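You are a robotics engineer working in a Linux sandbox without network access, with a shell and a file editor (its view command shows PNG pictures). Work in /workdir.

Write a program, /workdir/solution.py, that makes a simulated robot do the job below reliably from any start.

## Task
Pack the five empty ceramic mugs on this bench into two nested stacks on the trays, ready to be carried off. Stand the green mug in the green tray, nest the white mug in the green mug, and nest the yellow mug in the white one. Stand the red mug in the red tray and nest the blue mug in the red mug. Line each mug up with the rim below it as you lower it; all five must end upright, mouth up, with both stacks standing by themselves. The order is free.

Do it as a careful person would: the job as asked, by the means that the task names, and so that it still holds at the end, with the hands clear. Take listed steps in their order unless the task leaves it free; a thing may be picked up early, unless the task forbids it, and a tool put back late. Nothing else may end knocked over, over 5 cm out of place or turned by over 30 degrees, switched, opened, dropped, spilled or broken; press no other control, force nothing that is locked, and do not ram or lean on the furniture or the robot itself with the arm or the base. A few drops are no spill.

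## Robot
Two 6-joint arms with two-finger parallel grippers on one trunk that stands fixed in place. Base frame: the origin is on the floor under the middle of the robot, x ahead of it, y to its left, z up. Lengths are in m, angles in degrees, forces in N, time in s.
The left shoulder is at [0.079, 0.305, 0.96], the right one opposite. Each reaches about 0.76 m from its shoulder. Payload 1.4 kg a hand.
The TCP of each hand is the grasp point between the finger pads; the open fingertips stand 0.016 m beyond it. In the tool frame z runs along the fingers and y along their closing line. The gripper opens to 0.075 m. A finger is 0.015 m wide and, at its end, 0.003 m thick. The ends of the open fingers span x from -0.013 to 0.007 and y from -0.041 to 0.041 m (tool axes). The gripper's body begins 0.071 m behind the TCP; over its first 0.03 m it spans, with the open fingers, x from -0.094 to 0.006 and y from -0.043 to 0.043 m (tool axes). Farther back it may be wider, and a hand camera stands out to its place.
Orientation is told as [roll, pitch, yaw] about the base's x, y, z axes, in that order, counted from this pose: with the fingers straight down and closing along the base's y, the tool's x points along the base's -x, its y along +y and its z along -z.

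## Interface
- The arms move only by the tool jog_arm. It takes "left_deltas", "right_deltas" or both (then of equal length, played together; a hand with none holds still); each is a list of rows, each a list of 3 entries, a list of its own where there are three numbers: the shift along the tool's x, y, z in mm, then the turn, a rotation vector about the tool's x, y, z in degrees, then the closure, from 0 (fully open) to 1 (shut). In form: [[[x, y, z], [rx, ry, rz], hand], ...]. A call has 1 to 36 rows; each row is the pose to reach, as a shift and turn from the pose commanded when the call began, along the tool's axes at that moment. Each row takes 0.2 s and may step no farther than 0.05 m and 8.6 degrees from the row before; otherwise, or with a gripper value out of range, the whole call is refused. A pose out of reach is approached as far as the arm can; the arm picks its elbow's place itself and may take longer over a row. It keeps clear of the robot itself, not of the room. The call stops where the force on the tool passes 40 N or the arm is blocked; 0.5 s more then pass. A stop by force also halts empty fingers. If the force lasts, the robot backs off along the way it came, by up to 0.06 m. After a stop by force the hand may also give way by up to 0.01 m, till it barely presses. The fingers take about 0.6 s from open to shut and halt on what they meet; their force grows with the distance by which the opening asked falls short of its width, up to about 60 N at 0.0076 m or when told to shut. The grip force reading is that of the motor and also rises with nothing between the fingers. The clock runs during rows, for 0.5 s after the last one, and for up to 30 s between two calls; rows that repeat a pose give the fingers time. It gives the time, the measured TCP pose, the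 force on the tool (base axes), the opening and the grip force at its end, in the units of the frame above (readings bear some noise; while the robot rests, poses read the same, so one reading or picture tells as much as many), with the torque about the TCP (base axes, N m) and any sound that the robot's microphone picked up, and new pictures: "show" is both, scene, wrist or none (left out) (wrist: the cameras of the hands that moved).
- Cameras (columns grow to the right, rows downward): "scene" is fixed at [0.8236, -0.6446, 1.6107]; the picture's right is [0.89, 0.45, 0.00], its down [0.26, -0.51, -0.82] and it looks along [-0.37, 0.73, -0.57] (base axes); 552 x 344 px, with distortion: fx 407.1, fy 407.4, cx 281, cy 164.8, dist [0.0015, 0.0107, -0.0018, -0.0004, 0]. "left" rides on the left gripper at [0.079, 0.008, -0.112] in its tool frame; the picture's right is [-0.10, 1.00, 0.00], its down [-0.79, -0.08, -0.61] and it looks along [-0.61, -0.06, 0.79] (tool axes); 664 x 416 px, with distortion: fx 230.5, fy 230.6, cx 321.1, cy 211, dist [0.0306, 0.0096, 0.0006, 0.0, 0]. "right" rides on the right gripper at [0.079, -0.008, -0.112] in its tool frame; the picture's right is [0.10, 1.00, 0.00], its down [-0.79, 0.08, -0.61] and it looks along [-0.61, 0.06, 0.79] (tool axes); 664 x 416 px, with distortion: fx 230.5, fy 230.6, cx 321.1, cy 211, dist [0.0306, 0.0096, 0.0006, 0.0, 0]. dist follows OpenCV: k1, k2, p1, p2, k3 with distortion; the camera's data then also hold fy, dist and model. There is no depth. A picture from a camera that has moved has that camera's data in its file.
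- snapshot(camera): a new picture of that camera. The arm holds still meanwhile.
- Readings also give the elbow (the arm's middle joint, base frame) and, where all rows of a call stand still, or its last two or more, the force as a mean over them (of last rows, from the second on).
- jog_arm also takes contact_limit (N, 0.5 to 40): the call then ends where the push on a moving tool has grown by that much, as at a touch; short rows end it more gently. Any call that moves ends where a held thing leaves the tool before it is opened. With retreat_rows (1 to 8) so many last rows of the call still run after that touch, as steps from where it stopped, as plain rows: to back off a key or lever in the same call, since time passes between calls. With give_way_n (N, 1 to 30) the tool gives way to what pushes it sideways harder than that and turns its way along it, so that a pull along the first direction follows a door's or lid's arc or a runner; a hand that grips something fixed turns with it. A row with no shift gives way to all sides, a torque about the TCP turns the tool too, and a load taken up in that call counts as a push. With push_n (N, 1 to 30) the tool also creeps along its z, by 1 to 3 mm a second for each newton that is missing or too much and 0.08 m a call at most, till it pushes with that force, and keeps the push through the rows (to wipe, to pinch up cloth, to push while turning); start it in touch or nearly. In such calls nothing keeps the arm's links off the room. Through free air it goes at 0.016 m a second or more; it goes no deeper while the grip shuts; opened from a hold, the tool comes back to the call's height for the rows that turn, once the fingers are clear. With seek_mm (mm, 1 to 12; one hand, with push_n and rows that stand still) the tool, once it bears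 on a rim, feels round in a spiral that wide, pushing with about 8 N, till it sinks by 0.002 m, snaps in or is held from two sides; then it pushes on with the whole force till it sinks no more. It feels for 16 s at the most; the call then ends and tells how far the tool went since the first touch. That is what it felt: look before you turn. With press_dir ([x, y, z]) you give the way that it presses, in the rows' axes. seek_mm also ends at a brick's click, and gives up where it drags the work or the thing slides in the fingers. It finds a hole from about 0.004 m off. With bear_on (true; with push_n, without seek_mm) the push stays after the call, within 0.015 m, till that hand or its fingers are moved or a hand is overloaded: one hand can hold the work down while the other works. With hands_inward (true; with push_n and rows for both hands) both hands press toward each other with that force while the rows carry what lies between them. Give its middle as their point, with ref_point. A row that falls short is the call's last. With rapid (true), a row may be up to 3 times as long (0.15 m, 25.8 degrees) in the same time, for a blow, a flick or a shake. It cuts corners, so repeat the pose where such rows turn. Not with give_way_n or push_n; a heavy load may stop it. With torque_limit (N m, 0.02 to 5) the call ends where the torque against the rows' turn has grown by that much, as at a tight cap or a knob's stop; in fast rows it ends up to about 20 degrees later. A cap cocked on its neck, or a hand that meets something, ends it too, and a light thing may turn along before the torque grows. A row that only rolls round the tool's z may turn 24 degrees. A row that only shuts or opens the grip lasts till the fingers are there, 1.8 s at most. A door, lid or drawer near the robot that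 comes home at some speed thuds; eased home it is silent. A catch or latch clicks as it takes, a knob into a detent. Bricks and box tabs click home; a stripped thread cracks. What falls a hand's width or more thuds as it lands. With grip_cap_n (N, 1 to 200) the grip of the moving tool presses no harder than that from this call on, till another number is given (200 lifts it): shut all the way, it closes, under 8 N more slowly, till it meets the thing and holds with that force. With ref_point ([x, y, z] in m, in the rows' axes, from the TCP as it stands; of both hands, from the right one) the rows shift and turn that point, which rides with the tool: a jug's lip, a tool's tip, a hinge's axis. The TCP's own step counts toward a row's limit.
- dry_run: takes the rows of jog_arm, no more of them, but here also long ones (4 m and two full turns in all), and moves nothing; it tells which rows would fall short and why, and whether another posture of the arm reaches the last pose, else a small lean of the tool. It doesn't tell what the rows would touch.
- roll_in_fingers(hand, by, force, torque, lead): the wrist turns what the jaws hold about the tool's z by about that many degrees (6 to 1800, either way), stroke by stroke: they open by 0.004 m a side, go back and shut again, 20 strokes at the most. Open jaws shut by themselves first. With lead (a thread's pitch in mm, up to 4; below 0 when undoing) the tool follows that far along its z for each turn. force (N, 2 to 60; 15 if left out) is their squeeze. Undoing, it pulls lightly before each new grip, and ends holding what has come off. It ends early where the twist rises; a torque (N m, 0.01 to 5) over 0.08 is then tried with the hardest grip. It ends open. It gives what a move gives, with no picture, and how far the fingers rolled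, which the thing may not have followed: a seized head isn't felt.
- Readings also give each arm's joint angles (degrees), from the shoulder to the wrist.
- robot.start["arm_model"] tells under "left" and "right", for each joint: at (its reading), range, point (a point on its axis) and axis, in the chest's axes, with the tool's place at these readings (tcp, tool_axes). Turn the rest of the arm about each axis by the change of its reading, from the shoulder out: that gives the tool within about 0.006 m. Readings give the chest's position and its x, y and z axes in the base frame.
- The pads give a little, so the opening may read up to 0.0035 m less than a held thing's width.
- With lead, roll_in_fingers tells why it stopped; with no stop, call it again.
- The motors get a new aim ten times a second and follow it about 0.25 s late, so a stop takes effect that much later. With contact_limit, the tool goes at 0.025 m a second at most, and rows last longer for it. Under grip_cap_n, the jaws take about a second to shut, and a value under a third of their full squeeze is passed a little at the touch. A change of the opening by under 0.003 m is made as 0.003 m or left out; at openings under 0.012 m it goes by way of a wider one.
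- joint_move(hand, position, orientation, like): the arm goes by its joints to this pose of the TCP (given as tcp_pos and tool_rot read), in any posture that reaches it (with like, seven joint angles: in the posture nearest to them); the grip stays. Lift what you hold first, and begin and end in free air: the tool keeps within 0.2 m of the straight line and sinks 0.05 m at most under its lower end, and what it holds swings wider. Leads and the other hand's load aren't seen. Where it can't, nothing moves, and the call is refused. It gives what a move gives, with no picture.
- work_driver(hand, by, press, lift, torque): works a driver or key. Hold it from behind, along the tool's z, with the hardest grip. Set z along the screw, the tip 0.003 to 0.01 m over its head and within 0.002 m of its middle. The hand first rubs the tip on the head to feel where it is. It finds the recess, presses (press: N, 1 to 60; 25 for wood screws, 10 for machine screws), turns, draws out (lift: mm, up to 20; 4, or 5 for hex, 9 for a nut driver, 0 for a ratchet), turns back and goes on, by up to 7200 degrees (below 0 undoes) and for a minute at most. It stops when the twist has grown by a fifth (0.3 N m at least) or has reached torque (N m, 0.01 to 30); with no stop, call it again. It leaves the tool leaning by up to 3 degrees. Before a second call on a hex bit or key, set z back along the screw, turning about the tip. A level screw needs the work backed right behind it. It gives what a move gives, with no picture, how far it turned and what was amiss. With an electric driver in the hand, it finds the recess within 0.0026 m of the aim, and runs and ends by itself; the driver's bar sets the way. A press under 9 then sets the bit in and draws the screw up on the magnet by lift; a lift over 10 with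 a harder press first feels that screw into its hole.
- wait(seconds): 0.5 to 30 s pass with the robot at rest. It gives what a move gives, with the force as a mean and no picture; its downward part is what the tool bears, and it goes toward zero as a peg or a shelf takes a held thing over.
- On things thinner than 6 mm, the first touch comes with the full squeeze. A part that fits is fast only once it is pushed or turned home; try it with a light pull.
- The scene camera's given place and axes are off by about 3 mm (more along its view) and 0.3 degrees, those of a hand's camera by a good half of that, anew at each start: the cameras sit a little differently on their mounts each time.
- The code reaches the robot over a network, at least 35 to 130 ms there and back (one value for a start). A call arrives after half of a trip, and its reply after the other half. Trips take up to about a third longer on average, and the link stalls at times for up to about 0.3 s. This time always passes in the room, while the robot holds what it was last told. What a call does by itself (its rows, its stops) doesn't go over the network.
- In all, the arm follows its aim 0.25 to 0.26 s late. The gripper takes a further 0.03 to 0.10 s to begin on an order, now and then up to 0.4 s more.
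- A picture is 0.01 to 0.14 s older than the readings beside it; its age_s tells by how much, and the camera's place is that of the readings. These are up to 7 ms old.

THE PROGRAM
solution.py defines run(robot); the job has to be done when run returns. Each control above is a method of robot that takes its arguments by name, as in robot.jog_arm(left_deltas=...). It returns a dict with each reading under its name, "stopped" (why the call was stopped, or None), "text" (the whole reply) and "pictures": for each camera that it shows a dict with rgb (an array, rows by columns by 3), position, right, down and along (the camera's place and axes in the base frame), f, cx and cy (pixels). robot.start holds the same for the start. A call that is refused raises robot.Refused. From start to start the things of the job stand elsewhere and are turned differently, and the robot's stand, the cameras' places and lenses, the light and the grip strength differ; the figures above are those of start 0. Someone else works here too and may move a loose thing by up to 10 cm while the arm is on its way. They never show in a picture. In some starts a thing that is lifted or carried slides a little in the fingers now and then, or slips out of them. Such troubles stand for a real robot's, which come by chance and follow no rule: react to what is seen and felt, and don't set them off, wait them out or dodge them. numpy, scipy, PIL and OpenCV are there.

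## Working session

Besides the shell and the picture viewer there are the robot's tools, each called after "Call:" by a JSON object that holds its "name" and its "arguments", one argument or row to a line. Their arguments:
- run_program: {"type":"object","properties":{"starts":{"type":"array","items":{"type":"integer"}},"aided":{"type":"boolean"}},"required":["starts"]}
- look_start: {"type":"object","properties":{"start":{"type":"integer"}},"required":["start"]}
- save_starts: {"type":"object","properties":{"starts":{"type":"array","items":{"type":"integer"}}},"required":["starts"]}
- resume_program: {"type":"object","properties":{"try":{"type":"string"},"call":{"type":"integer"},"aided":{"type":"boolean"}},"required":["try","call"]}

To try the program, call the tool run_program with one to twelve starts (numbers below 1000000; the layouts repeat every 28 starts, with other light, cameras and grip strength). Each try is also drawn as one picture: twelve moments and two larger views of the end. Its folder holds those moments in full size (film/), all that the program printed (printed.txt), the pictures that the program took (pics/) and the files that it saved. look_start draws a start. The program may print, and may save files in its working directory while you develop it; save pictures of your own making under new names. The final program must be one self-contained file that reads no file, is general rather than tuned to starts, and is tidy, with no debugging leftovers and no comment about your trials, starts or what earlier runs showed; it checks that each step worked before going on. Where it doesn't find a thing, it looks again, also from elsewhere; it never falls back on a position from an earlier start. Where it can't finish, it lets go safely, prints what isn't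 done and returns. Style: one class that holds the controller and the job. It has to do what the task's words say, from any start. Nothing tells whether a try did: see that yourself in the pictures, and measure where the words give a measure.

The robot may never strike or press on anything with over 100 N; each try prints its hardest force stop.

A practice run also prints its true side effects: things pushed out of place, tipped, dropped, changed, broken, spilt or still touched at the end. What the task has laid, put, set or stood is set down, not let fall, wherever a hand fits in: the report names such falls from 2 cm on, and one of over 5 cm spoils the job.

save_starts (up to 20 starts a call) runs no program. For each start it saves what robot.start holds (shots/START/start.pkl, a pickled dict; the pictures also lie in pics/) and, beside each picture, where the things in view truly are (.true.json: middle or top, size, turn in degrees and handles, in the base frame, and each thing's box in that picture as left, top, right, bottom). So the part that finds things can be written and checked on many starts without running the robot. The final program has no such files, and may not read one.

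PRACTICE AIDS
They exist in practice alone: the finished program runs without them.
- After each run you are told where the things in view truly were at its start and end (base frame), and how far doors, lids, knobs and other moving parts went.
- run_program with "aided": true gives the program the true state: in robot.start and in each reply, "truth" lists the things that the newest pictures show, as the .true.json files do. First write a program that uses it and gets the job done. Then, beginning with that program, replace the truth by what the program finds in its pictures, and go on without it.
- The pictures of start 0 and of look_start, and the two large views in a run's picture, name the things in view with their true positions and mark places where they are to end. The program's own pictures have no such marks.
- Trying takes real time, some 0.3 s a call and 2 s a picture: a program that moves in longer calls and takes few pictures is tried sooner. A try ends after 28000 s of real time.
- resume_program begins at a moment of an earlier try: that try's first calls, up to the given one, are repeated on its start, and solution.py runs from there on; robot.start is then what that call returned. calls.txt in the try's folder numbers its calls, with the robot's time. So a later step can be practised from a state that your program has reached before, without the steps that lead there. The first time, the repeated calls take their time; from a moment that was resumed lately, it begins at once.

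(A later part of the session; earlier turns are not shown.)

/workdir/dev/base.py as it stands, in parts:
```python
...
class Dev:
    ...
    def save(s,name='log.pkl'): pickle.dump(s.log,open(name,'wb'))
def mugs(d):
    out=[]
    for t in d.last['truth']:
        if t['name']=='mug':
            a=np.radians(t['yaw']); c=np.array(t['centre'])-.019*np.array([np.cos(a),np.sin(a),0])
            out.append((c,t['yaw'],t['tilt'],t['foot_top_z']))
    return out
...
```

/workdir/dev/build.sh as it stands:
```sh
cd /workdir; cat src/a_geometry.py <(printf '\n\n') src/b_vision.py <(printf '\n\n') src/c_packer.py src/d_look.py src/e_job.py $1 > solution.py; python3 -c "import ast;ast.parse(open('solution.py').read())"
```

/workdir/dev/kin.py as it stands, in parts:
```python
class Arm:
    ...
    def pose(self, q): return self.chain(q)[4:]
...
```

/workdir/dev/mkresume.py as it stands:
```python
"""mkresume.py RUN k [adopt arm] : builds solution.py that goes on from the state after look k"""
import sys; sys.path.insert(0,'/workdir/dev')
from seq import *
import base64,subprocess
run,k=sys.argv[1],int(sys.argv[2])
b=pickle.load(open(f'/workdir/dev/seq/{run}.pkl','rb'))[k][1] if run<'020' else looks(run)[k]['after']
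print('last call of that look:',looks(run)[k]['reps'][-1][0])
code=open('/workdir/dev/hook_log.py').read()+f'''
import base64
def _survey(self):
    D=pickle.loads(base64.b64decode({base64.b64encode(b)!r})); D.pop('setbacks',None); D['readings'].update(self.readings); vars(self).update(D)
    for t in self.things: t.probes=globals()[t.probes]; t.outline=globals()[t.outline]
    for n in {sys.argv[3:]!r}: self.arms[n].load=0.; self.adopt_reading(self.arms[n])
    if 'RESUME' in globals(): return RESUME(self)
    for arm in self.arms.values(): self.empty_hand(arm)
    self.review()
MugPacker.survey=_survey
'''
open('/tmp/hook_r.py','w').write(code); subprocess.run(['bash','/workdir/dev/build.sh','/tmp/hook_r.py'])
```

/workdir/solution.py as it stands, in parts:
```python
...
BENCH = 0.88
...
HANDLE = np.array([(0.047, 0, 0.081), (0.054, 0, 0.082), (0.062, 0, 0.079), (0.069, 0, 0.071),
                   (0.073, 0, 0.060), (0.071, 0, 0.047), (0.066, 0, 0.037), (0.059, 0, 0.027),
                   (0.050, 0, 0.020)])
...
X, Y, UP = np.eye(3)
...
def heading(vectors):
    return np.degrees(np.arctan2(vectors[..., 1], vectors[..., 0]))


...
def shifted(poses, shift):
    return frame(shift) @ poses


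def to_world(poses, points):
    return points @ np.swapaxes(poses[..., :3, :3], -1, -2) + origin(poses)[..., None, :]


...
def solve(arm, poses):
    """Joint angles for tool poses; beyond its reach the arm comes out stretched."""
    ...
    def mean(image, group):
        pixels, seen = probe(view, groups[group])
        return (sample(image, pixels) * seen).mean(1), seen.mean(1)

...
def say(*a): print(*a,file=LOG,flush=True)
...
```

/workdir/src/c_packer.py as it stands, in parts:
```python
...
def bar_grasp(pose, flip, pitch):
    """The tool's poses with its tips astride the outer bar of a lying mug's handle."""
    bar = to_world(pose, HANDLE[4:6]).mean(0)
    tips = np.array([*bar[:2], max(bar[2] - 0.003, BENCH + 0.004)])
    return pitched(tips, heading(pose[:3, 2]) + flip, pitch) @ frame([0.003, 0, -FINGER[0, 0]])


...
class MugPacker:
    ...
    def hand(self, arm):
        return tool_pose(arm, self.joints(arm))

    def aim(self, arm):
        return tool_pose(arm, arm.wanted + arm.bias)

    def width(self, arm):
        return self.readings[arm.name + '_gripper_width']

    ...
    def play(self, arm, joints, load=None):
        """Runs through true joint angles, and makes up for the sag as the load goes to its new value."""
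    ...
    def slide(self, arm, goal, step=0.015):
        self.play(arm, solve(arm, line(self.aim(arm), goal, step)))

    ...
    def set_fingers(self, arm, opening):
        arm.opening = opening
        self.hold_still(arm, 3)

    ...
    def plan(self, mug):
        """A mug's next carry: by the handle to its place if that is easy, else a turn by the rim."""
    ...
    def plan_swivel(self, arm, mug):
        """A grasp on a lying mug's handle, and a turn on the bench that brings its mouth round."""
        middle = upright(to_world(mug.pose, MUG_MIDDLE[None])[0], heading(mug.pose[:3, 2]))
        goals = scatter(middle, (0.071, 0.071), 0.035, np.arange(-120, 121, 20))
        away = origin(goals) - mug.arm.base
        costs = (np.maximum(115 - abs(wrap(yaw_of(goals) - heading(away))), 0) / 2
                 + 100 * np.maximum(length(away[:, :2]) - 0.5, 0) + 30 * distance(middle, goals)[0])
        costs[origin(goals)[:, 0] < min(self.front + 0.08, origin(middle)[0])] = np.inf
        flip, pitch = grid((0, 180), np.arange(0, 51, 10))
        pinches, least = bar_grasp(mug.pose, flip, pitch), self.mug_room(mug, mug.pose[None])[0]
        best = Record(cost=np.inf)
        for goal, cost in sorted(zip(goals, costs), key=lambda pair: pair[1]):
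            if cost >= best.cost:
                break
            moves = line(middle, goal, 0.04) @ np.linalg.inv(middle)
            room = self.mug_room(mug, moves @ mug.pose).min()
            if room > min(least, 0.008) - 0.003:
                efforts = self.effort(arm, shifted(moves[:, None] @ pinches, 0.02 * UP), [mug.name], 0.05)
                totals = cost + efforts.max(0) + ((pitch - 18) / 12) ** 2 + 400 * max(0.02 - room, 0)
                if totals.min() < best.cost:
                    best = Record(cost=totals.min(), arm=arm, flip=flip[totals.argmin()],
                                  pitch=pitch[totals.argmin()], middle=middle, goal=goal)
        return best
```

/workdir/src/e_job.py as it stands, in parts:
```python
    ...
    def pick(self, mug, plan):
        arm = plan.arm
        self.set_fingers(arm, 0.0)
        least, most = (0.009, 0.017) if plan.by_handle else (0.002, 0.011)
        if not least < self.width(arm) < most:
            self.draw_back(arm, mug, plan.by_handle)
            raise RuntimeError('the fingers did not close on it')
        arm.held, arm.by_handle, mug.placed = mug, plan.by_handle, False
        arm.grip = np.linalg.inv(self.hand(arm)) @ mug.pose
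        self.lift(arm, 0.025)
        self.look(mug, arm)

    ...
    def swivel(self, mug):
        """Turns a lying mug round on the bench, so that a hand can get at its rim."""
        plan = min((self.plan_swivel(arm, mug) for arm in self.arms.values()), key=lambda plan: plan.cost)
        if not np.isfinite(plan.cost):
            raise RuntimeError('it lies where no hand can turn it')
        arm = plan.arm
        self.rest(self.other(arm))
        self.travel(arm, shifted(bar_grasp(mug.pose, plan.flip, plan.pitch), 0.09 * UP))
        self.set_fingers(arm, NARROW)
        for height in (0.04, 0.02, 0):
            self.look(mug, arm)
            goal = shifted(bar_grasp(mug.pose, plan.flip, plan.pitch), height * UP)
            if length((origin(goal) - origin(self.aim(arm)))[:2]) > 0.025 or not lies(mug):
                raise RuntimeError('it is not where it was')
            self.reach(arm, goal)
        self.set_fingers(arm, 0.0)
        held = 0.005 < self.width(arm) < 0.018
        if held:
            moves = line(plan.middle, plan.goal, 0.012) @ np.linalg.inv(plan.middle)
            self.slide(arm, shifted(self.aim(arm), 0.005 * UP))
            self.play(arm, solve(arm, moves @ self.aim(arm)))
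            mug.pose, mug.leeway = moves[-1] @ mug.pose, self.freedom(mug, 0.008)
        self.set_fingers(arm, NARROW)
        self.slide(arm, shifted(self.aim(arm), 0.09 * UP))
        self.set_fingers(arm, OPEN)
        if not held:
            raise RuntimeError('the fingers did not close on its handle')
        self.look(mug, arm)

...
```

Call:
{"name": "resume_program", "arguments": {
  "try": "020_start6",
  "call": 176,
  "aided": true
}}

```text
start 6: the program ran to its end; ended at 300 s after 13 calls; force stops 0; side effects: mug2 tipped; mug2 is still touched; picture: runs/021_start6/film.png
truly, at the start (base frame, m): mug middle [0.397, 0.252, 0.927], turned 180.0 degrees; passed tray top [0.6, 0.131, 0.883], turned 0.0 degrees; mug middle [0.524, 0.294, 0.927], turned -69.0 degrees; mug middle [0.452, -0.049, 0.927], turned 176.0 degrees; mug middle [0.404, -0.231, 0.927], turned -143.0 degrees; repair tray top [0.639, -0.167, 0.883], turned -93.0 degrees; mug middle [0.558, -0.339, 0.927], turned 0.0 degrees; record bench beige drawer middle [0.505, 0.555, 0.757], slid to 0.0 (shut 0.0, open 0.34); passed tray middle [0.6, 0.131, 0.895], turned 0.0 degrees; repair tray middle [0.639, -0.167, 0.895], turned -93.0 degrees; record bench black drawer middle [0.505, -0.025, 0.757], slid to 0.0 (shut 0.0, open 0.34)
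truly, at the end (base frame, m): mug middle [0.585, 0.132, 0.931], turned 163.0 degrees; passed tray top [0.6, 0.131, 0.883], turned 0.0 degrees; mug middle [0.513, 0.343, 0.912], turned 80.0 degrees; mug middle [0.452, -0.049, 0.927], turned 176.0 degrees; mug middle [0.635, -0.173, 0.931], turned -153.0 degrees; repair tray top [0.639, -0.167, 0.883], turned -93.0 degrees; mug middle [0.633, -0.17, 1.023], turned -165.0 degrees; record cleaner pump button middle [0.632, 0.475, 1.014], slid to -0.0 (shut 0.0, open 0.003); record cleaner vacuum switch middle [0.622, 0.535, 1.022], turned to -0.0 degrees (shut 0.0, open 50.0); velvet lips middle [0.711, 0.475, 1.034], slid to -0.0 (shut 0.0, open 0.005); passed tray middle [0.6, 0.131, 0.895], turned 0.0 degrees; suction wand middle [0.75, 0.476, 1.043], turned to 0.0 degrees (shut 0.0, open 85.0); record cleaner platter middle [0.792, 0.675, 1.019], turned to 0.0 degrees (shut 0.0, open 360.0); dusty record middle [0.792, 0.675, 1.027], turned 0.0 degrees; repair tray middle [0.639, -0.167, 0.895], turned -93.0 degrees; record bench black drawer middle [0.505, -0.025, 0.757], slid to 0.0 (shut 0.0, open 0.34)
truly, parts that move: record bench beige drawer slides from 0 (shut) to 340 (open) mm: 0 at the start, 0 to 0 on the way, 0 at the end; record bench black drawer slides from 0 (shut) to 340 (open) mm: 0 at the start, 0 to 0 on the way, 0 at the end; velvet lips slides from 0 (shut) to 5 (open) mm: -0 at the start, -0 to -0 on the way, -0 at the end; record cleaner vacuum switch turns from 0 (shut) to 50 (open) degrees: -0 at the start, -0 to -0 on the way, -0 at the end; suction wand turns from 0 (shut) to 85 (open) degrees: 0 at the start, 0 to 0 on the way, 0 at the end; record cleaner platter turns from 0 (shut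) to 360 (open) degrees: 0 at the start, 0 to 0 on the way, 0 at the end; record cleaner motor switch turns from 0 (shut) to 50 (open) degrees: -0 at the start, -0 to -0 on the way, -0 at the end; record cleaner pump button slides from 0 (shut) to 3 (open) mm: -0 at the start, -0 to -0 on the way, -0 at the end
Nothing is done: end of test
```

```bash
cd /workdir && cat runs/021_start6/log.txt | cut -c1-250; ls runs/021_start6/pics | tail -20; python3 - <<'E'
import glob,numpy as np
from PIL import Image
f=sorted(glob.glob('/workdir/runs/021_start6/pics/*left.png'))[-4:]
Image.fromarray(np.hstack([np.array(Image.open(x).convert('RGB').crop((220,60,430,300)).rotate(180).resize((420,480),Image.BICUBIC)) for x in f])).save('/workdir/dev/s.png')
E
```

```text
bar [516.8 395.1 883.8]
down w 23.0 tip [515.  394.3   4.2] force [-8.9, -1.6, -2.8] [([0.521, 0.342, 0.911], 89, 95.0, [[0.525, 0.39, 0.887]])]
closed w 9.2 tip [521.1 394.1   6.6] force [-1.8, -1.1, -0.3] [([0.513, 0.344, 0.911], 89, 81.0, [[0.529, 0.39, 0.888]])]
closed2 w 9.2 tip [521.1 394.1   6.6] force [-1.8, -0.5, 0.3] [([0.513, 0.344, 0.911], 89, 80.0, [[0.529, 0.39, 0.888]])]
up w 9.0 tip [520.9 394.    9.3] force [-2.6, -1.9, -0.4] [([0.513, 0.343, 0.912], 89, 80.0, [[0.529, 0.39, 0.89]])]
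end 13 None 21s cpu 0s
206_left.json
206_left.png
209_left.json
209_left.png
210_scene.json
210_scene.png
212_left.json
212_left.png
213_scene.json
213_scene.png
215_left.json
215_left.png
216_scene.json
216_scene.png
218_left.json
218_left.png
219_scene.json
219_scene.png
```

View /workdir/dev/s.png

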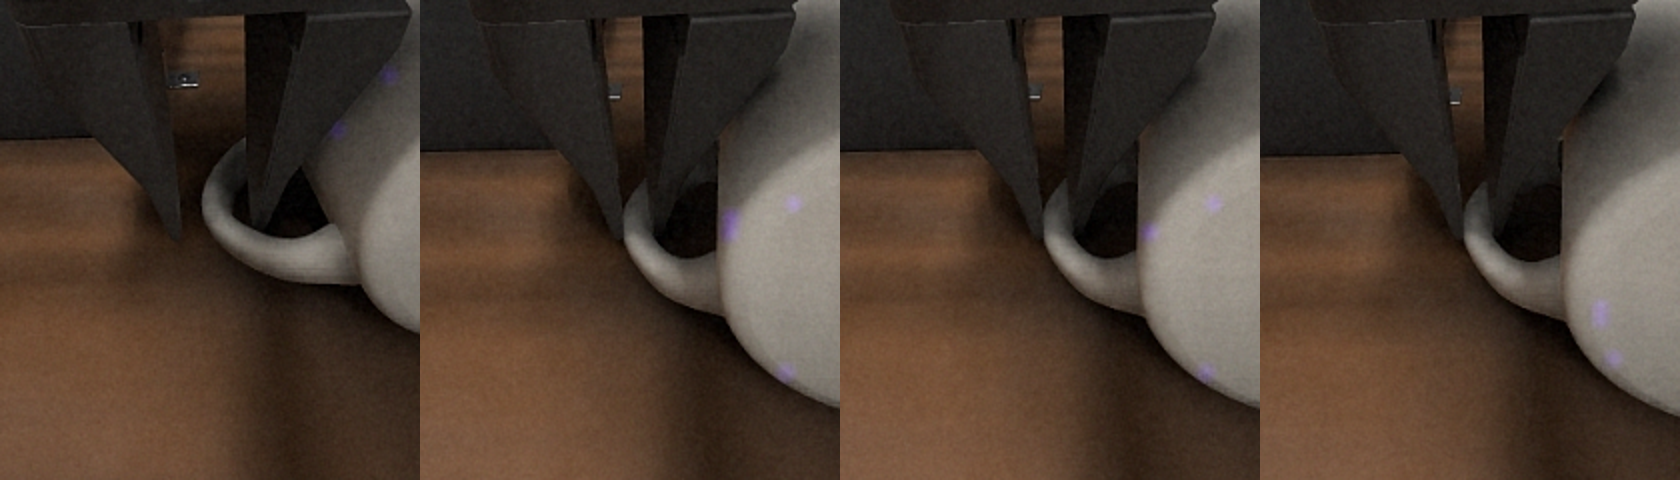

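```bash
cd /workdir && python3 - <<'E'
p='src/c_packer.py'; s=open(p).read()
s=s.replace('''    bar = to_world(pose, HANDLE[4:6]).mean(0)
    tips = np.array([*bar[:2], max(bar[2] - 0.003, BENCH + 0.004)])
''','''    bar = to_world(pose, HANDLE)[4]
    tips = np.array([*bar[:2], max(bar[2] - 0.008, BENCH)])
''')
s=s.replace("shifted(moves[:, None] @ pinches, 0.02 * UP)","shifted(moves[:, None] @ pinches, 0.024 * UP)")
open(p,'w').write(s)
p='src/e_job.py'; s=open(p).read()
s=s.replace("for height in (0.04, 0.02, 0):","for height in (0.045, 0.022, 0.008):")
s=s.replace('''        self.set_fingers(arm, 0.0)
        held = 0.005''','''        self.slide(arm, shifted(goal, -0.009 * UP), 0.004)
        self.set_fingers(arm, 0.0)
        held = 0.005''')
s=s.replace("self.slide(arm, shifted(self.aim(arm), 0.005 * UP))\n            self.play(arm, solve(arm, moves","self.slide(arm, shifted(self.aim(arm), 0.003 * UP))\n            self.play(arm, solve(arm, moves")
open(p,'w').write(s)
E
cat > /tmp/extra.py <<'E'

def RESUME(self):
    mug=self.mugs['white']; arm=self.arms['left']; play=self.play
    def p(*a,**k):
        try: play(*a,**k)
        finally: say('   w',round(1000*self.width(arm),1),'tip',1000*(to_world(self.hand(arm),np.array([[-.003,0,.017]]))[0]-[0,0,BENCH]),'force',self.readings['left_force'])
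    self.play=p
    self.swivel(mug); say(heading(mug.pose[:3,2]),bool(self.plan(mug)))
    raise RuntimeError('end of test')
E
python3 dev/mkresume.py 020_start6 0; cat /tmp/extra.py >> solution.py
```

```text
last call of that look: 8
```

Call:
{"name": "resume_program", "arguments": {
  "try": "020_start6",
  "call": 165,
  "aided": true
}}

```text
start 6: the program ran to its end; ended at 295 s after 23 calls; force stops 0; side effects: mug2 tipped; picture: runs/022_start6/film.png
truly, at the start (base frame, m): mug middle [0.397, 0.252, 0.927], turned 180.0 degrees; passed tray top [0.6, 0.131, 0.883], turned 0.0 degrees; mug middle [0.524, 0.294, 0.927], turned -69.0 degrees; mug middle [0.452, -0.049, 0.927], turned 176.0 degrees; mug middle [0.404, -0.231, 0.927], turned -143.0 degrees; repair tray top [0.639, -0.167, 0.883], turned -93.0 degrees; mug middle [0.558, -0.339, 0.927], turned 0.0 degrees; record bench beige drawer middle [0.505, 0.555, 0.757], slid to 0.0 (shut 0.0, open 0.34); passed tray middle [0.6, 0.131, 0.895], turned 0.0 degrees; repair tray middle [0.639, -0.167, 0.895], turned -93.0 degrees; record bench black drawer middle [0.505, -0.025, 0.757], slid to 0.0 (shut 0.0, open 0.34)
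truly, at the end (base frame, m): mug middle [0.585, 0.132, 0.931], turned 163.0 degrees; passed tray top [0.6, 0.131, 0.883], turned 0.0 degrees; mug middle [0.461, 0.33, 0.911], turned -165.0 degrees; mug middle [0.452, -0.049, 0.927], turned 176.0 degrees; mug middle [0.635, -0.173, 0.931], turned -153.0 degrees; repair tray top [0.639, -0.167, 0.883], turned -93.0 degrees; mug middle [0.633, -0.17, 1.023], turned -165.0 degrees; record cleaner pump button middle [0.632, 0.475, 1.014], slid to -0.0 (shut 0.0, open 0.003); passed tray middle [0.6, 0.131, 0.895], turned 0.0 degrees; record cleaner vacuum switch middle [0.622, 0.535, 1.022], turned to -0.0 degrees (shut 0.0, open 50.0); velvet lips middle [0.711, 0.475, 1.034], slid to -0.0 (shut 0.0, open 0.005); suction wand middle [0.75, 0.476, 1.043], turned to 0.0 degrees (shut 0.0, open 85.0); record bench black drawer middle [0.505, -0.025, 0.757], slid to 0.0 (shut 0.0, open 0.34); repair tray middle [0.639, -0.167, 0.895], turned -93.0 degrees
truly, parts that move: record bench beige drawer slides from 0 (shut) to 340 (open) mm: 0 at the start, 0 to 0 on the way, 0 at the end; record bench black drawer slides from 0 (shut) to 340 (open) mm: 0 at the start, 0 to 0 on the way, 0 at the end; velvet lips slides from 0 (shut) to 5 (open) mm: -0 at the start, -0 to -0 on the way, -0 at the end; record cleaner vacuum switch turns from 0 (shut) to 50 (open) degrees: -0 at the start, -0 to -0 on the way, -0 at the end; suction wand turns from 0 (shut) to 85 (open) degrees: 0 at the start, 0 to 0 on the way, 0 at the end; record cleaner pump button slides from 0 (shut) to 3 (open) mm: -0 at the start, -0 to -0 on the way, -0 at the end; record cleaner platter turns from 0 (shut) to 360 (open) degrees: 0 at the start, 0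 to 0 on the way, 0 at the end; record cleaner motor switch turns from 0 (shut) to 50 (open) degrees: -0 at the start, -0 to -0 on the way, -0 at the end
Nothing is done: end of test
```

```bash
cd /workdir && cat runs/022_start6/log.txt | cut -c1-250
```

```text
  0 swivel 
   w 42.1 tip [520.1 394.2  92.2] force [-6.9, -1.1, -2.4]
   w 23.0 tip [520.1 394.   92.2] force [-6.2, -1.5, -3.1]
  4  look#0 1s
   w 23.0 tip [524.2 395.5  42.6] force [8.8, 0.8, 2.0]
   w 23.0 tip [522.3 396.   41.5] force [5.9, 0.9, 0.9]
   w 23.0 tip [522.9 397.   43.9] force [6.1, 0.6, 0.4]
  9  look#1 1s
   w 23.0 tip [524.1 396.4  23.2] force [4.9, 0.8, 0.9]
 12  look#2 1s
   w 23.0 tip [522.5 396.3   8.9] force [6.0, 0.5, -0.2]
   w 23.0 tip [524.4 396.6   3.1] force [4.1, 0.4, 1.2]
   w 11.0 tip [524.2 395.8   2.6] force [4.2, 0.4, 1.7]
   w 11.0 tip [524.1 395.9   2.9] force [0.4, 0.4, -0.7]
   w 9.7 tip [404.5 331.2  11.9] force [1.9, 0.9, 0.9]
   w 22.8 tip [390.8 329.4  10.7] force [-0.7, 0.6, 1.6]
   w 22.8 tip [379.1 327.3  90.2] force [-0.4, 0.2, -2.0]
   w 41.6 tip [378.8 327.1  90.2] force [-0.5, 0.4, -2.2]
 23  look#3 1s white~24mm/1°
105.71553059621907 True
end 23 None 81s cpu 5s
```

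```bash
cd /workdir && bash dev/build.sh dev/hook_log.py && cp -r src old/src_023
```

```text
(no output)
```

Call:
{"name": "run_program", "arguments": {
  "starts": [16,18,19,20,22,24,26,10,14,45],
  "aided": true
}}

```text
start 16: the program ran to its end; ended at 434 s after 256 calls; force stops 0; side effects: none; picture: runs/023_start16/film.png
truly, at the start (base frame, m): mug middle [0.383, 0.188, 0.927], turned -105.0 degrees; passed tray top [0.678, 0.144, 0.883], turned 65.0 degrees; mug middle [0.483, 0.357, 0.927], turned -92.0 degrees; mug middle [0.468, 0.028, 0.927], turned -93.0 degrees; mug middle [0.428, -0.167, 0.927], turned -92.0 degrees; repair tray top [0.662, -0.099, 0.883], turned 5.0 degrees; mug middle [0.636, -0.364, 0.927], turned 155.0 degrees; record bench beige drawer middle [0.505, 0.455, 0.757], slid to 0.0 (shut 0.0, open 0.34); record bench black drawer middle [0.505, -0.125, 0.757], slid to 0.0 (shut 0.0, open 0.34); record cleaner pump button middle [0.632, 0.375, 1.014], slid to -0.0 (shut 0.0, open 0.003); repair tray middle [0.662, -0.099, 0.895], turned 5.0 degrees
truly, at the end (base frame, m): mug middle [0.665, 0.143, 0.931], turned -176.0 degrees; passed tray top [0.678, 0.144, 0.883], turned 65.0 degrees; mug middle [0.665, 0.148, 1.023], turned 167.0 degrees; mug middle [0.666, 0.148, 1.115], turned 167.0 degrees; mug middle [0.651, -0.102, 0.931], turned -161.0 degrees; repair tray top [0.662, -0.099, 0.883], turned 5.0 degrees; mug middle [0.649, -0.102, 1.021], turned -162.0 degrees; record cleaner pump button middle [0.632, 0.375, 1.014], slid to -0.0 (shut 0.0, open 0.003); record cleaner vacuum switch middle [0.622, 0.435, 1.022], turned to -0.0 degrees (shut 0.0, open 50.0); velvet lips middle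 [0.711, 0.375, 1.034], slid to -0.0 (shut 0.0, open 0.005); suction wand middle [0.75, 0.376, 1.043], turned to 0.0 degrees (shut 0.0, open 85.0); record bench beige drawer middle [0.505, 0.455, 0.757], slid to 0.0 (shut 0.0, open 0.34); record bench black drawer middle [0.505, -0.125, 0.757], slid to 0.0 (shut 0.0, open 0.34); repair tray middle [0.662, -0.099, 0.895], turned 5.0 degrees; passed tray middle [0.678, 0.144, 0.895], turned 65.0 degrees
truly, parts that move: record bench beige drawer slides from 0 (shut) to 340 (open) mm: 0 at the start, 0 to 0 on the way, 0 at the end; record bench black drawer slides from 0 (shut) to 340 (open) mm: 0 at the start, 0 to 0 on the way, 0 at the end; record cleaner pump button slides from 0 (shut) to 3 (open) mm: -0 at the start, -0 to -0 on the way, -0 at the end; suction wand turns from 0 (shut) to 85 (open) degrees: 0 at the start, 0 to 0 on the way, 0 at the end; record cleaner vacuum switch turns from 0 (shut) to 50 (open) degrees: -0 at the start, -0 to -0 on the way, -0 at the end; velvet lips slides from 0 (shut) to 5 (open) mm: -0 at the start, -0 to -0 on the way, -0 at the end; record cleaner platter turns from 0 (shut) to 360 (open) degrees: 0 at the start, 0 to 0 on the way, 0 at the end; record cleaner motor switch turns from 0 (shut) to 50 (open) degrees: -0 at the start, -0 to -0 on the way, -0 at the end
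Both stacks stand.

start 18: the program ran to its end; ended at 501 s after 283 calls; force stops 0; side effects: none; picture: runs/023_start18/film.png
truly, at the start (base frame, m): mug middle [0.435, 0.128, 0.927], turned 90.0 degrees; passed tray top [0.595, 0.13, 0.883], turned 0.0 degrees; mug middle [0.524, 0.297, 0.927], turned 134.0 degrees; mug middle [0.44, -0.04, 0.927], turned 161.0 degrees; mug middle [0.471, -0.208, 0.927], turned -62.0 degrees; repair tray top [0.674, -0.163, 0.883], turned -16.0 degrees; mug middle [0.512, -0.36, 0.927], turned -63.0 degrees; record bench beige drawer middle [0.555, 0.405, 0.757], slid to 0.0 (shut 0.0, open 0.34); record bench black drawer middle [0.555, -0.175, 0.757], slid to 0.0 (shut 0.0, open 0.34); passed tray middle [0.595, 0.13, 0.895], turned 0.0 degrees; repair tray middle [0.674, -0.163, 0.895], turned -16.0 degrees; record cleaner pump button middle [0.682, 0.325, 1.014], slid to -0.0 (shut 0.0, open 0.003); velvet brush middle [0.507, 0.705, 0.896], turned -90.0 degrees
truly, at the end (base frame, m): mug middle [0.581, 0.134, 0.931], turned 161.0 degrees; passed tray top [0.595, 0.13, 0.883], turned 0.0 degrees; mug middle [0.58, 0.133, 1.023], turned 162.0 degrees; mug middle [0.578, 0.133, 1.114], turned 162.0 degrees; mug middle [0.663, -0.173, 0.931], turned -167.0 degrees; repair tray top [0.674, -0.163, 0.883], turned -16.0 degrees; mug middle [0.663, -0.173, 1.023], turned -168.0 degrees; record cleaner vacuum switch middle [0.672, 0.385, 1.022], turned to -0.0 degrees (shut 0.0, open 50.0); record cleaner pump button middle [0.682, 0.325, 1.014], slid to -0.0 (shut 0.0, open 0.003); passed tray middle [0.595, 0.13, 0.895], turned 0.0 degrees; velvet lips middle [0.761, 0.325, 1.034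], slid to -0.0 (shut 0.0, open 0.005); repair tray middle [0.674, -0.163, 0.895], turned -16.0 degrees; record bench beige drawer middle [0.555, 0.405, 0.757], slid to 0.0 (shut 0.0, open 0.34); record bench black drawer middle [0.555, -0.175, 0.757], slid to 0.0 (shut 0.0, open 0.34)
truly, parts that move: record bench beige drawer slides from 0 (shut) to 340 (open) mm: 0 at the start, 0 to 0 on the way, 0 at the end; record bench black drawer slides from 0 (shut) to 340 (open) mm: 0 at the start, 0 to 0 on the way, 0 at the end; record cleaner pump button slides from 0 (shut) to 3 (open) mm: -0 at the start, -0 to -0 on the way, -0 at the end; velvet lips slides from 0 (shut) to 5 (open) mm: -0 at the start, -0 to -0 on the way, -0 at the end; record cleaner vacuum switch turns from 0 (shut) to 50 (open) degrees: -0 at the start, -0 to -0 on the way, -0 at the end; suction wand turns from 0 (shut) to 85 (open) degrees: 0 at the start, 0 to 0 on the way, 0 at the end; record cleaner platter turns from 0 (shut) to 360 (open) degrees: 0 at the start, 0 to 0 on the way, 0 at the end
Setback with the red mug: it has slipped out of the fingers
Both stacks stand.

start 19: the program ran to its end; ended at 452 s after 243 calls; force stops 0; side effects: none; picture: runs/023_start19/film.png
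truly, at the start (base frame, m): mug middle [0.449, 0.2, 0.927], turned -87.0 degrees; passed tray top [0.667, 0.201, 0.883], turned 133.0 degrees; mug middle [0.455, 0.475, 0.927], turned -157.0 degrees; mug middle [0.442, 0.056, 0.927], turned -142.0 degrees; mug middle [0.452, -0.11, 0.927], turned 87.0 degrees; repair tray top [0.65, -0.062, 0.883], turned 166.0 degrees; mug middle [0.628, -0.255, 0.927], turned -137.0 degrees; passed tray middle [0.667, 0.201, 0.895], turned 133.0 degrees; record bench black drawer middle [0.555, 0.025, 0.757], slid to 0.0 (shut 0.0, open 0.34); record bench beige drawer middle [0.555, 0.605, 0.757], slid to 0.0 (shut 0.0, open 0.34); repair tray middle [0.65, -0.062, 0.895], turned 166.0 degrees
truly, at the end (base frame, m): mug middle [0.658, 0.2, 0.931], turned 170.0 degrees; passed tray top [0.667, 0.201, 0.883], turned 133.0 degrees; mug middle [0.658, 0.201, 1.022], turned 170.0 degrees; mug middle [0.656, 0.201, 1.114], turned 169.0 degrees; mug middle [0.639, -0.068, 0.931], turned -158.0 degrees; repair tray top [0.65, -0.062, 0.883], turned 166.0 degrees; mug middle [0.639, -0.069, 1.023], turned -154.0 degrees; passed tray middle [0.667, 0.201, 0.895], turned 133.0 degrees; record cleaner pump button middle [0.682, 0.525, 1.014], slid to -0.0 (shut 0.0, open 0.003); record cleaner vacuum switch middle [0.672, 0.585, 1.022], turned to -0.0 degrees (shut 0.0, open 50.0); repair tray middle [0.65, -0.062, 0.895], turned 166.0 degrees
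truly, parts that move: record bench black drawer slides from 0 (shut) to 340 (open) mm: 0 at the start, 0 to 0 on the way, 0 at the end; record bench beige drawer slides from 0 (shut) to 340 (open) mm: 0 at the start, 0 to 0 on the way, 0 at the end; record cleaner pump button slides from 0 (shut) to 3 (open) mm: -0 at the start, -0 to -0 on the way, -0 at the end; record cleaner vacuum switch turns from 0 (shut) to 50 (open) degrees: -0 at the start, -0 to -0 on the way, -0 at the end; velvet lips slides from 0 (shut) to 5 (open) mm: -0 at the start, -0 to -0 on the way, -0 at the end; suction wand turns from 0 (shut) to 85 (open) degrees: 0 at the start, 0 to 0 on the way, 0 at the end
Both stacks stand.

start 20: the program ran to its end; ended at 933 s after 487 calls; force stops 0; side effects: none; picture: runs/023_start20/film.png
truly, at the start (base frame, m): mug middle [0.44, 0.075, 0.927], turned 170.0 degrees; passed tray top [0.64, 0.047, 0.883], turned -6.0 degrees; mug middle [0.495, 0.318, 0.927], turned 126.0 degrees; mug middle [0.474, -0.105, 0.927], turned 0.0 degrees; mug middle [0.426, -0.268, 0.927], turned -90.0 degrees; repair tray top [0.72, -0.24, 0.883], turned -160.0 degrees; mug middle [0.545, -0.435, 0.927], turned 72.0 degrees; record bench beige drawer middle [0.555, 0.305, 0.757], slid to 0.0 (shut 0.0, open 0.34); record bench black drawer middle [0.555, -0.275, 0.757], slid to 0.0 (shut 0.0, open 0.34); velvet brush middle [0.507, 0.605, 0.896], turned -90.0 degrees; record cleaner pump button middle [0.682, 0.225, 1.014], slid to -0.0 (shut 0.0, open 0.003); passed tray middle [0.64, 0.047, 0.895], turned -6.0 degrees; repair tray middle [0.72, -0.24, 0.895], turned -160.0 degrees
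truly, at the end (base frame, m): mug middle [0.621, 0.056, 0.931], turned 159.0 degrees; passed tray top [0.64, 0.047, 0.883], turned -5.0 degrees; mug middle [0.62, 0.057, 1.021], turned 157.0 degrees; mug middle [0.478, 0.148, 0.927], turned 160.0 degrees; mug middle [0.705, -0.244, 0.931], turned -173.0 degrees; repair tray top [0.72, -0.24, 0.883], turned -160.0 degrees; mug middle [0.706, -0.244, 1.023], turned -172.0 degrees; record cleaner vacuum switch middle [0.672, 0.285, 1.022], turned to -0.0 degrees (shut 0.0, open 50.0); record cleaner pump button middle [0.682, 0.225, 1.014], slid to -0.0 (shut 0.0, open 0.003); velvet brush middle [0.507, 0.605, 0.896], turned -90.0 degrees; velvet lips middle [0.761, 0.225, 1.034], slid to -0.0 (shut 0.0, open 0.005); record bench beige drawer middle [0.555, 0.305, 0.757], slid to 0.0 (shut 0.0, open 0.34); record cleaner motor switch middle [0.672, 0.555, 1.022], turned to -0.0 degrees (shut 0.0, open 50.0); record bench black drawer middle [0.555, -0.275, 0.757], slid to 0.0 (shut 0.0, open 0.34); passed tray middle [0.64, 0.047, 0.895], turned -5.0 degrees
truly, parts that move: record bench beige drawer slides from 0 (shut) to 340 (open) mm: 0 at the start, 0 to 0 on the way, 0 at the end; record bench black drawer slides from 0 (shut) to 340 (open) mm: 0 at the start, 0 to 0 on the way, 0 at the end; record cleaner pump button slides from 0 (shut) to 3 (open) mm: -0 at the start, -0 to -0 on the way, -0 at the end; velvet lips slides from 0 (shut) to 5 (open) mm: -0 at the start, -0 to -0 on the way, -0 at the end; record cleaner vacuum switch turns from 0 (shut) to 50 (open) degrees: -0 at the start, -0 to -0 on the way, -0 at the end; record cleaner motor switch turns from 0 (shut) to 50 (open) degrees: -0 at the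 start, -0 to -0 on the way, -0 at the end; suction wand turns from 0 (shut) to 85 (open) degrees: 0 at the start, 0 to 0 on the way, 0 at the end; record cleaner platter turns from 0 (shut) to 360 (open) degrees: 0 at the start, 0 to 0 on the way, 0 at the end
Setback with the yellow mug: stopped in row 4 (left hand): the arm was blocked; the commanded pose is now the measured one
Setback with the yellow mug: stopped in row 10 (left hand): the arm was blocked; the commanded pose is now the measured one
Setback with the yellow mug: it does not hold still in the fingers
Setback with the yellow mug: the mug below has left its place
Setback with the white mug: something holds the hand back
Setback with the white mug: something holds the hand back
Setback with the white mug: something holds the hand back
Setback with the white mug: something holds the hand back
Setback with the white mug: something holds the hand back
Setback with the white mug: something holds the hand back
Setback with the white mug: something holds the hand back
Setback with the white mug: something holds the hand back
Not in place: white mug, yellow mug

start 22: the program ran to its end; ended at 550 s after 293 calls; force stops 0; side effects: none; picture: runs/023_start22/film.png
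truly, at the start (base frame, m): mug middle [0.483, 0.307, 0.927], turned -111.0 degrees; passed tray top [0.722, 0.223, 0.883], turned 173.0 degrees; mug middle [0.453, 0.577, 0.927], turned 151.0 degrees; mug middle [0.528, 0.156, 0.927], turned 0.0 degrees; mug middle [0.462, -0.012, 0.927], turned 117.0 degrees; repair tray top [0.633, -0.016, 0.883], turned 87.0 degrees; mug middle [0.685, -0.263, 0.927], turned -30.0 degrees; record bench beige drawer middle [0.555, 0.505, 0.757], slid to 0.0 (shut 0.0, open 0.34); record bench black drawer middle [0.555, -0.075, 0.757], slid to 0.0 (shut 0.0, open 0.34); record cleaner pump button middle [0.682, 0.425, 1.014], slid to -0.0 (shut 0.0, open 0.003); passed tray middle [0.722, 0.223, 0.895], turned 173.0 degrees; repair tray middle [0.633, -0.016, 0.895], turned 87.0 degrees
truly, at the end (base frame, m): mug middle [0.693, 0.23, 0.931], turned 173.0 degrees; passed tray top [0.722, 0.223, 0.883], turned 173.0 degrees; mug middle [0.693, 0.23, 1.023], turned 173.0 degrees; mug middle [0.695, 0.228, 1.115], turned 173.0 degrees; mug middle [0.625, -0.026, 0.931], turned -137.0 degrees; repair tray top [0.633, -0.016, 0.883], turned 87.0 degrees; mug middle [0.622, -0.021, 1.023], turned -155.0 degrees; record cleaner pump button middle [0.682, 0.425, 1.014], slid to -0.0 (shut 0.0, open 0.003); record cleaner vacuum switch middle [0.672, 0.485, 1.022], turned to -0.0 degrees (shut 0.0, open 50.0); velvet lips middle [0.761, 0.425, 1.034], slid to -0.0 (shut 0.0, open 0.005); passed tray middle [0.722, 0.223, 0.895], turned 173.0 degrees
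truly, parts that move: record bench beige drawer slides from 0 (shut) to 340 (open) mm: 0 at the start, 0 to 0 on the way, 0 at the end; record bench black drawer slides from 0 (shut) to 340 (open) mm: 0 at the start, 0 to 0 on the way, 0 at the end; record cleaner pump button slides from 0 (shut) to 3 (open) mm: -0 at the start, -0 to -0 on the way, -0 at the end; record cleaner vacuum switch turns from 0 (shut) to 50 (open) degrees: -0 at the start, -0 to -0 on the way, -0 at the end; velvet lips slides from 0 (shut) to 5 (open) mm: -0 at the start, -0 to -0 on the way, -0 at the end; suction wand turns from 0 (shut) to 85 (open) degrees: 0 at the start, 0 to 0 on the way, 0 at the end; record cleaner platter turns from 0 (shut) to 360 (open) degrees: 0 at the start, 0 to 0 on the way, 0 at the end; record cleaner motor switch turns from 0 (shut) to 50 (open) degrees: -0 at the start, -0 to -0 on the way, -0 at the end
Setback with the yellow mug: it cannot be brought to its place as it is held
Both stacks stand.

start 24: the program ran to its end; ended at 430 s after 237 calls; force stops 0; side effects: none; picture: runs/023_start24/film.png
truly, at the start (base frame, m): mug middle [0.456, 0.128, 0.927], turned 90.0 degrees; passed tray top [0.636, 0.167, 0.883], turned -3.0 degrees; mug middle [0.482, 0.436, 0.927], turned -71.0 degrees; mug middle [0.444, -0.004, 0.927], turned 89.0 degrees; mug middle [0.48, -0.178, 0.927], turned -82.0 degrees; repair tray top [0.679, -0.124, 0.883], turned -128.0 degrees; mug middle [0.456, -0.33, 0.927], turned 101.0 degrees; record bench beige drawer middle [0.555, 0.405, 0.757], slid to 0.0 (shut 0.0, open 0.34); record bench black drawer middle [0.555, -0.175, 0.757], slid to 0.0 (shut 0.0, open 0.34); passed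 tray middle [0.636, 0.167, 0.895], turned -3.0 degrees; record cleaner pump button middle [0.682, 0.325, 1.014], slid to -0.0 (shut 0.0, open 0.003); repair tray middle [0.679, -0.124, 0.895], turned -128.0 degrees
truly, at the end (base frame, m): mug middle [0.625, 0.17, 0.931], turned 167.0 degrees; passed tray top [0.636, 0.167, 0.883], turned -3.0 degrees; mug middle [0.624, 0.17, 1.023], turned 169.0 degrees; mug middle [0.623, 0.17, 1.114], turned 167.0 degrees; mug middle [0.667, -0.135, 0.931], turned -165.0 degrees; repair tray top [0.679, -0.124, 0.883], turned -128.0 degrees; mug middle [0.667, -0.135, 1.023], turned -165.0 degrees; record cleaner vacuum switch middle [0.672, 0.385, 1.022], turned to -0.0 degrees (shut 0.0, open 50.0); record cleaner pump button middle [0.682, 0.325, 1.014], slid to -0.0 (shut 0.0, open 0.003); passed tray middle [0.636, 0.167, 0.895], turned -3.0 degrees; velvet lips middle [0.761, 0.325, 1.034], slid to -0.0 (shut 0.0, open 0.005); record bench black drawer middle [0.555, -0.175, 0.757], slid to 0.0 (shut 0.0, open 0.34); record bench beige drawer middle [0.555, 0.405, 0.757], slid to 0.0 (shut 0.0, open 0.34); repair tray middle [0.679, -0.124, 0.895], turned -128.0 degrees
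truly, parts that move: record bench beige drawer slides from 0 (shut) to 340 (open) mm: 0 at the start, 0 to 0 on the way, 0 at the end; record bench black drawer slides from 0 (shut) to 340 (open) mm: 0 at the start, 0 to 0 on the way, 0 at the end; record cleaner pump button slides from 0 (shut) to 3 (open) mm: -0 at the start, -0 to -0 on the way, -0 at the end; velvet lips slides from 0 (shut) to 5 (open) mm: -0 at the start, -0 to -0 on the way, -0 at the end; record cleaner vacuum switch turns from 0 (shut) to 50 (open) degrees: -0 at the start, -0 to -0 on the way, -0 at the end; suction wand turns from 0 (shut) to 85 (open) degrees: 0 at the start, 0 to 0 on the way, 0 at the end; record cleaner platter turns from 0 (shut) to 360 (open) degrees: 0 at the start, 0 to 0 on the way, 0 at the end; record cleaner motor switch turns from 0 (shut) to 50 (open) degrees: -0 at the start, -0 to -0 on the way, -0 at the end
Both stacks stand.

start 26: the program ran to its end; ended at 395 s after 247 calls; force stops 0; side effects: none; picture: runs/023_start26/film.png
truly, at the start (base frame, m): mug middle [0.449, 0.168, 0.927], turned -147.0 degrees; passed tray top [0.65, 0.097, 0.883], turned 0.0 degrees; mug middle [0.546, 0.324, 0.927], turned 13.0 degrees; mug middle [0.453, 0.0, 0.927], turned 92.0 degrees; mug middle [0.439, -0.172, 0.927], turned 107.0 degrees; repair tray top [0.665, -0.213, 0.883], turned -174.0 degrees; mug middle [0.652, -0.373, 0.927], turned 13.0 degrees; record bench beige drawer middle [0.555, 0.505, 0.757], slid to 0.0 (shut 0.0, open 0.34); record bench black drawer middle [0.555, -0.075, 0.757], slid to 0.0 (shut 0.0, open 0.34); repair tray middle [0.665, -0.213, 0.895], turned -174.0 degrees; passed tray middle [0.65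, 0.097, 0.895], turned 0.0 degrees; record cleaner pump button middle [0.682, 0.425, 1.014], slid to -0.0 (shut 0.0, open 0.003); record cleaner vacuum switch middle [0.672, 0.485, 1.022], turned to -0.0 degrees (shut 0.0, open 50.0)
truly, at the end (base frame, m): mug middle [0.636, 0.102, 0.931], turned 161.0 degrees; passed tray top [0.65, 0.097, 0.883], turned 0.0 degrees; mug middle [0.637, 0.102, 1.023], turned 161.0 degrees; mug middle [0.638, 0.101, 1.114], turned 160.0 degrees; mug middle [0.653, -0.213, 0.931], turned -173.0 degrees; repair tray top [0.665, -0.213, 0.883], turned -174.0 degrees; mug middle [0.653, -0.213, 1.023], turned -171.0 degrees; record cleaner pump button middle [0.682, 0.425, 1.014], slid to -0.0 (shut 0.0, open 0.003); record cleaner vacuum switch middle [0.672, 0.485, 1.022], turned to -0.0 degrees (shut 0.0, open 50.0); repair tray middle [0.665, -0.213, 0.895], turned -174.0 degrees; passed tray middle [0.65, 0.097, 0.895], turned 0.0 degrees; velvet lips middle [0.761, 0.425, 1.034], slid to -0.0 (shut 0.0, open 0.005)
truly, parts that move: record bench beige drawer slides from 0 (shut) to 340 (open) mm: 0 at the start, 0 to 0 on the way, 0 at the end; record bench black drawer slides from 0 (shut) to 340 (open) mm: 0 at the start, 0 to 0 on the way, 0 at the end; record cleaner pump button slides from 0 (shut) to 3 (open) mm: -0 at the start, -0 to -0 on the way, -0 at the end; record cleaner vacuum switch turns from 0 (shut) to 50 (open) degrees: -0 at the start, -0 to -0 on the way, -0 at the end; velvet lips slides from 0 (shut) to 5 (open) mm: -0 at the start, -0 to -0 on the way, -0 at the end; suction wand turns from 0 (shut) to 85 (open) degrees: 0 at the start, 0 to 0 on the way, 0 at the end
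Both stacks stand.

start 10: the program ran to its end; ended at 410 s after 215 calls; force stops 0; side effects: none; picture: runs/023_start10/film.png
truly, at the start (base frame, m): mug middle [0.471, 0.133, 0.927], turned -78.0 degrees; passed tray top [0.65, 0.099, 0.883], turned 0.0 degrees; mug middle [0.525, 0.393, 0.927], turned -148.0 degrees; mug middle [0.431, -0.051, 0.927], turned 110.0 degrees; mug middle [0.441, -0.236, 0.927], turned -45.0 degrees; repair tray top [0.65, -0.181, 0.883], turned 0.0 degrees; mug middle [0.637, -0.356, 0.927], turned 133.0 degrees; record bench beige drawer middle [0.555, 0.405, 0.757], slid to 0.0 (shut 0.0, open 0.34); record bench black drawer middle [0.555, -0.175, 0.757], slid to 0.0 (shut 0.0, open 0.34); record cleaner pump button middle [0.682, 0.325, 1.014], slid to -0.0 (shut 0.0, open 0.003); passed tray middle [0.65, 0.099, 0.895], turned 0.0 degrees; repair tray middle [0.65, -0.181, 0.895], turned 0.0 degrees
truly, at the end (base frame, m): mug middle [0.634, 0.11, 0.931], turned 161.0 degrees; passed tray top [0.65, 0.099, 0.883], turned 0.0 degrees; mug middle [0.634, 0.109, 1.023], turned 163.0 degrees; mug middle [0.634, 0.109, 1.114], turned 163.0 degrees; mug middle [0.635, -0.188, 0.931], turned -168.0 degrees; repair tray top [0.65, -0.181, 0.883], turned 0.0 degrees; mug middle [0.635, -0.188, 1.023], turned -168.0 degrees; record cleaner vacuum switch middle [0.672, 0.385, 1.022], turned to -0.0 degrees (shut 0.0, open 50.0); record cleaner pump button middle [0.682, 0.325, 1.014], slid to -0.0 (shut 0.0, open 0.003); repair tray middle [0.65, -0.181, 0.895], turned 0.0 degrees; velvet lips middle [0.761, 0.325, 1.034], slid to -0.0 (shut 0.0, open 0.005); passed tray middle [0.65, 0.099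, 0.895], turned 0.0 degrees; record bench black drawer middle [0.555, -0.175, 0.757], slid to 0.0 (shut 0.0, open 0.34); record bench beige drawer middle [0.555, 0.405, 0.757], slid to 0.0 (shut 0.0, open 0.34)
truly, parts that move: record bench beige drawer slides from 0 (shut) to 340 (open) mm: 0 at the start, 0 to 0 on the way, 0 at the end; record bench black drawer slides from 0 (shut) to 340 (open) mm: 0 at the start, 0 to 0 on the way, 0 at the end; record cleaner pump button slides from 0 (shut) to 3 (open) mm: -0 at the start, -0 to -0 on the way, -0 at the end; velvet lips slides from 0 (shut) to 5 (open) mm: -0 at the start, -0 to -0 on the way, -0 at the end; record cleaner vacuum switch turns from 0 (shut) to 50 (open) degrees: -0 at the start, -0 to -0 on the way, -0 at the end; suction wand turns from 0 (shut) to 85 (open) degrees: 0 at the start, 0 to 0 on the way, 0 at the end; record cleaner platter turns from 0 (shut) to 360 (open) degrees: 0 at the start, 0 to 0 on the way, 0 at the end; record cleaner motor switch turns from 0 (shut) to 50 (open) degrees: -0 at the start, -0 to -0 on the way, -0 at the end
Both stacks stand.

start 14: the program ran to its end; ended at 36 s after 21 calls; force stops 0; side effects: none; picture: runs/023_start14/film.png
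truly, at the start (base frame, m): mug middle [0.434, 0.108, 0.927], turned 118.0 degrees; passed tray top [0.715, 0.044, 0.883], turned 19.0 degrees; mug middle [0.553, 0.367, 0.927], turned -173.0 degrees; mug middle [0.499, -0.083, 0.927], turned -18.0 degrees; mug middle [0.444, -0.251, 0.927], turned -100.0 degrees; repair tray top [0.714, -0.227, 0.883], turned -5.0 degrees; mug middle [0.528, -0.406, 0.927], turned -75.0 degrees; record bench beige drawer middle [0.555, 0.305, 0.757], slid to 0.0 (shut 0.0, open 0.34); record bench black drawer middle [0.555, -0.275, 0.757], slid to 0.0 (shut 0.0, open 0.34); velvet brush middle [0.507, 0.605, 0.896], turned -90.0 degrees; record cleaner pump button middle [0.682, 0.225, 1.014], slid to -0.0 (shut 0.0, open 0.003); repair tray middle [0.714, -0.227, 0.895], turned -5.0 degrees
truly, at the end (base frame, m): mug middle [0.434, 0.108, 0.927], turned 118.0 degrees; passed tray top [0.715, 0.044, 0.883], turned 19.0 degrees; mug middle [0.553, 0.367, 0.927], turned -173.0 degrees; mug middle [0.499, -0.083, 0.927], turned -18.0 degrees; mug middle [0.444, -0.251, 0.927], turned -100.0 degrees; repair tray top [0.714, -0.227, 0.883], turned -5.0 degrees; mug middle [0.528, -0.406, 0.927], turned -75.0 degrees; record cleaner vacuum switch middle [0.672, 0.285, 1.022], turned to -0.0 degrees (shut 0.0, open 50.0); record cleaner pump button middle [0.682, 0.225, 1.014], slid to -0.0 (shut 0.0, open 0.003); record bench black drawer middle [0.555, -0.275, 0.757], slid to 0.0 (shut 0.0, open 0.34)
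truly, parts that move: record bench beige drawer slides from 0 (shut) to 340 (open) mm: 0 at the start, 0 to 0 on the way, 0 at the end; record bench black drawer slides from 0 (shut) to 340 (open) mm: 0 at the start, 0 to 0 on the way, 0 at the end; record cleaner pump button slides from 0 (shut) to 3 (open) mm: -0 at the start, -0 to -0 on the way, -0 at the end; record cleaner vacuum switch turns from 0 (shut) to 50 (open) degrees: -0 at the start, -0 to -0 on the way, -0 at the end; record cleaner motor switch turns from 0 (shut) to 50 (open) degrees: -0 at the start, -0 to -0 on the way, -0 at the end; velvet lips slides from 0 (shut) to 5 (open) mm: -0 at the start, -0 to -0 on the way, -0 at the end
Nothing is done: not all mugs and trays are to be seen

start 45: the program ran to its end; ended at 371 s after 228 calls; force stops 0; side effects: none; picture: runs/023_start45/film.png
truly, at the start (base frame, m): mug middle [0.476, 0.334, 0.927], turned 87.0 degrees; passed tray top [0.709, 0.366, 0.883], turned 161.0 degrees; mug middle [0.482, 0.49, 0.927], turned 157.0 degrees; mug middle [0.47, 0.146, 0.927], turned -111.0 degrees; mug middle [0.463, -0.019, 0.927], turned -78.0 degrees; repair tray top [0.731, 0.073, 0.883], turned -76.0 degrees; mug middle [0.595, -0.264, 0.927], turned 174.0 degrees; record bench beige drawer middle [0.555, 0.605, 0.757], slid to 0.0 (shut 0.0, open 0.34); velvet brush middle [0.507, 0.905, 0.896], turned -90.0 degrees; record bench black drawer middle [0.555, 0.025, 0.757], slid to 0.0 (shut 0.0, open 0.34)
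truly, at the end (base frame, m): mug middle [0.695, 0.365, 0.931], turned -174.0 degrees; passed tray top [0.709, 0.366, 0.883], turned 161.0 degrees; mug middle [0.695, 0.364, 1.023], turned -173.0 degrees; mug middle [0.696, 0.363, 1.115], turned -171.0 degrees; mug middle [0.717, 0.043, 0.931], turned -147.0 degrees; repair tray top [0.731, 0.073, 0.883], turned -76.0 degrees; mug middle [0.716, 0.046, 1.023], turned -157.0 degrees; record cleaner pump button middle [0.682, 0.525, 1.014], slid to -0.0 (shut 0.0, open 0.003); passed tray middle [0.709, 0.366, 0.895], turned 161.0 degrees; record cleaner vacuum switch middle [0.672, 0.585, 1.022], turned to -0.0 degrees (shut 0.0, open 50.0)
truly, parts that move: record bench beige drawer slides from 0 (shut) to 340 (open) mm: 0 at the start, 0 to 0 on the way, 0 at the end; record bench black drawer slides from 0 (shut) to 340 (open) mm: 0 at the start, 0 to 0 on the way, 0 at the end; record cleaner pump button slides from 0 (shut) to 3 (open) mm: -0 at the start, -0 to -0 on the way, -0 at the end; record cleaner vacuum switch turns from 0 (shut) to 50 (open) degrees: -0 at the start, -0 to -0 on the way, -0 at the end; velvet lips slides from 0 (shut) to 5 (open) mm: -0 at the start, -0 to -0 on the way, -0 at the end; suction wand turns from 0 (shut) to 85 (open) degrees: 0 at the start, 0 to 0 on the way, 0 at the end; record cleaner platter turns from 0 (shut) to 360 (open) degrees: 0 at the start, 0 to 0 on the way, 0 at the end
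Both stacks stand.
```

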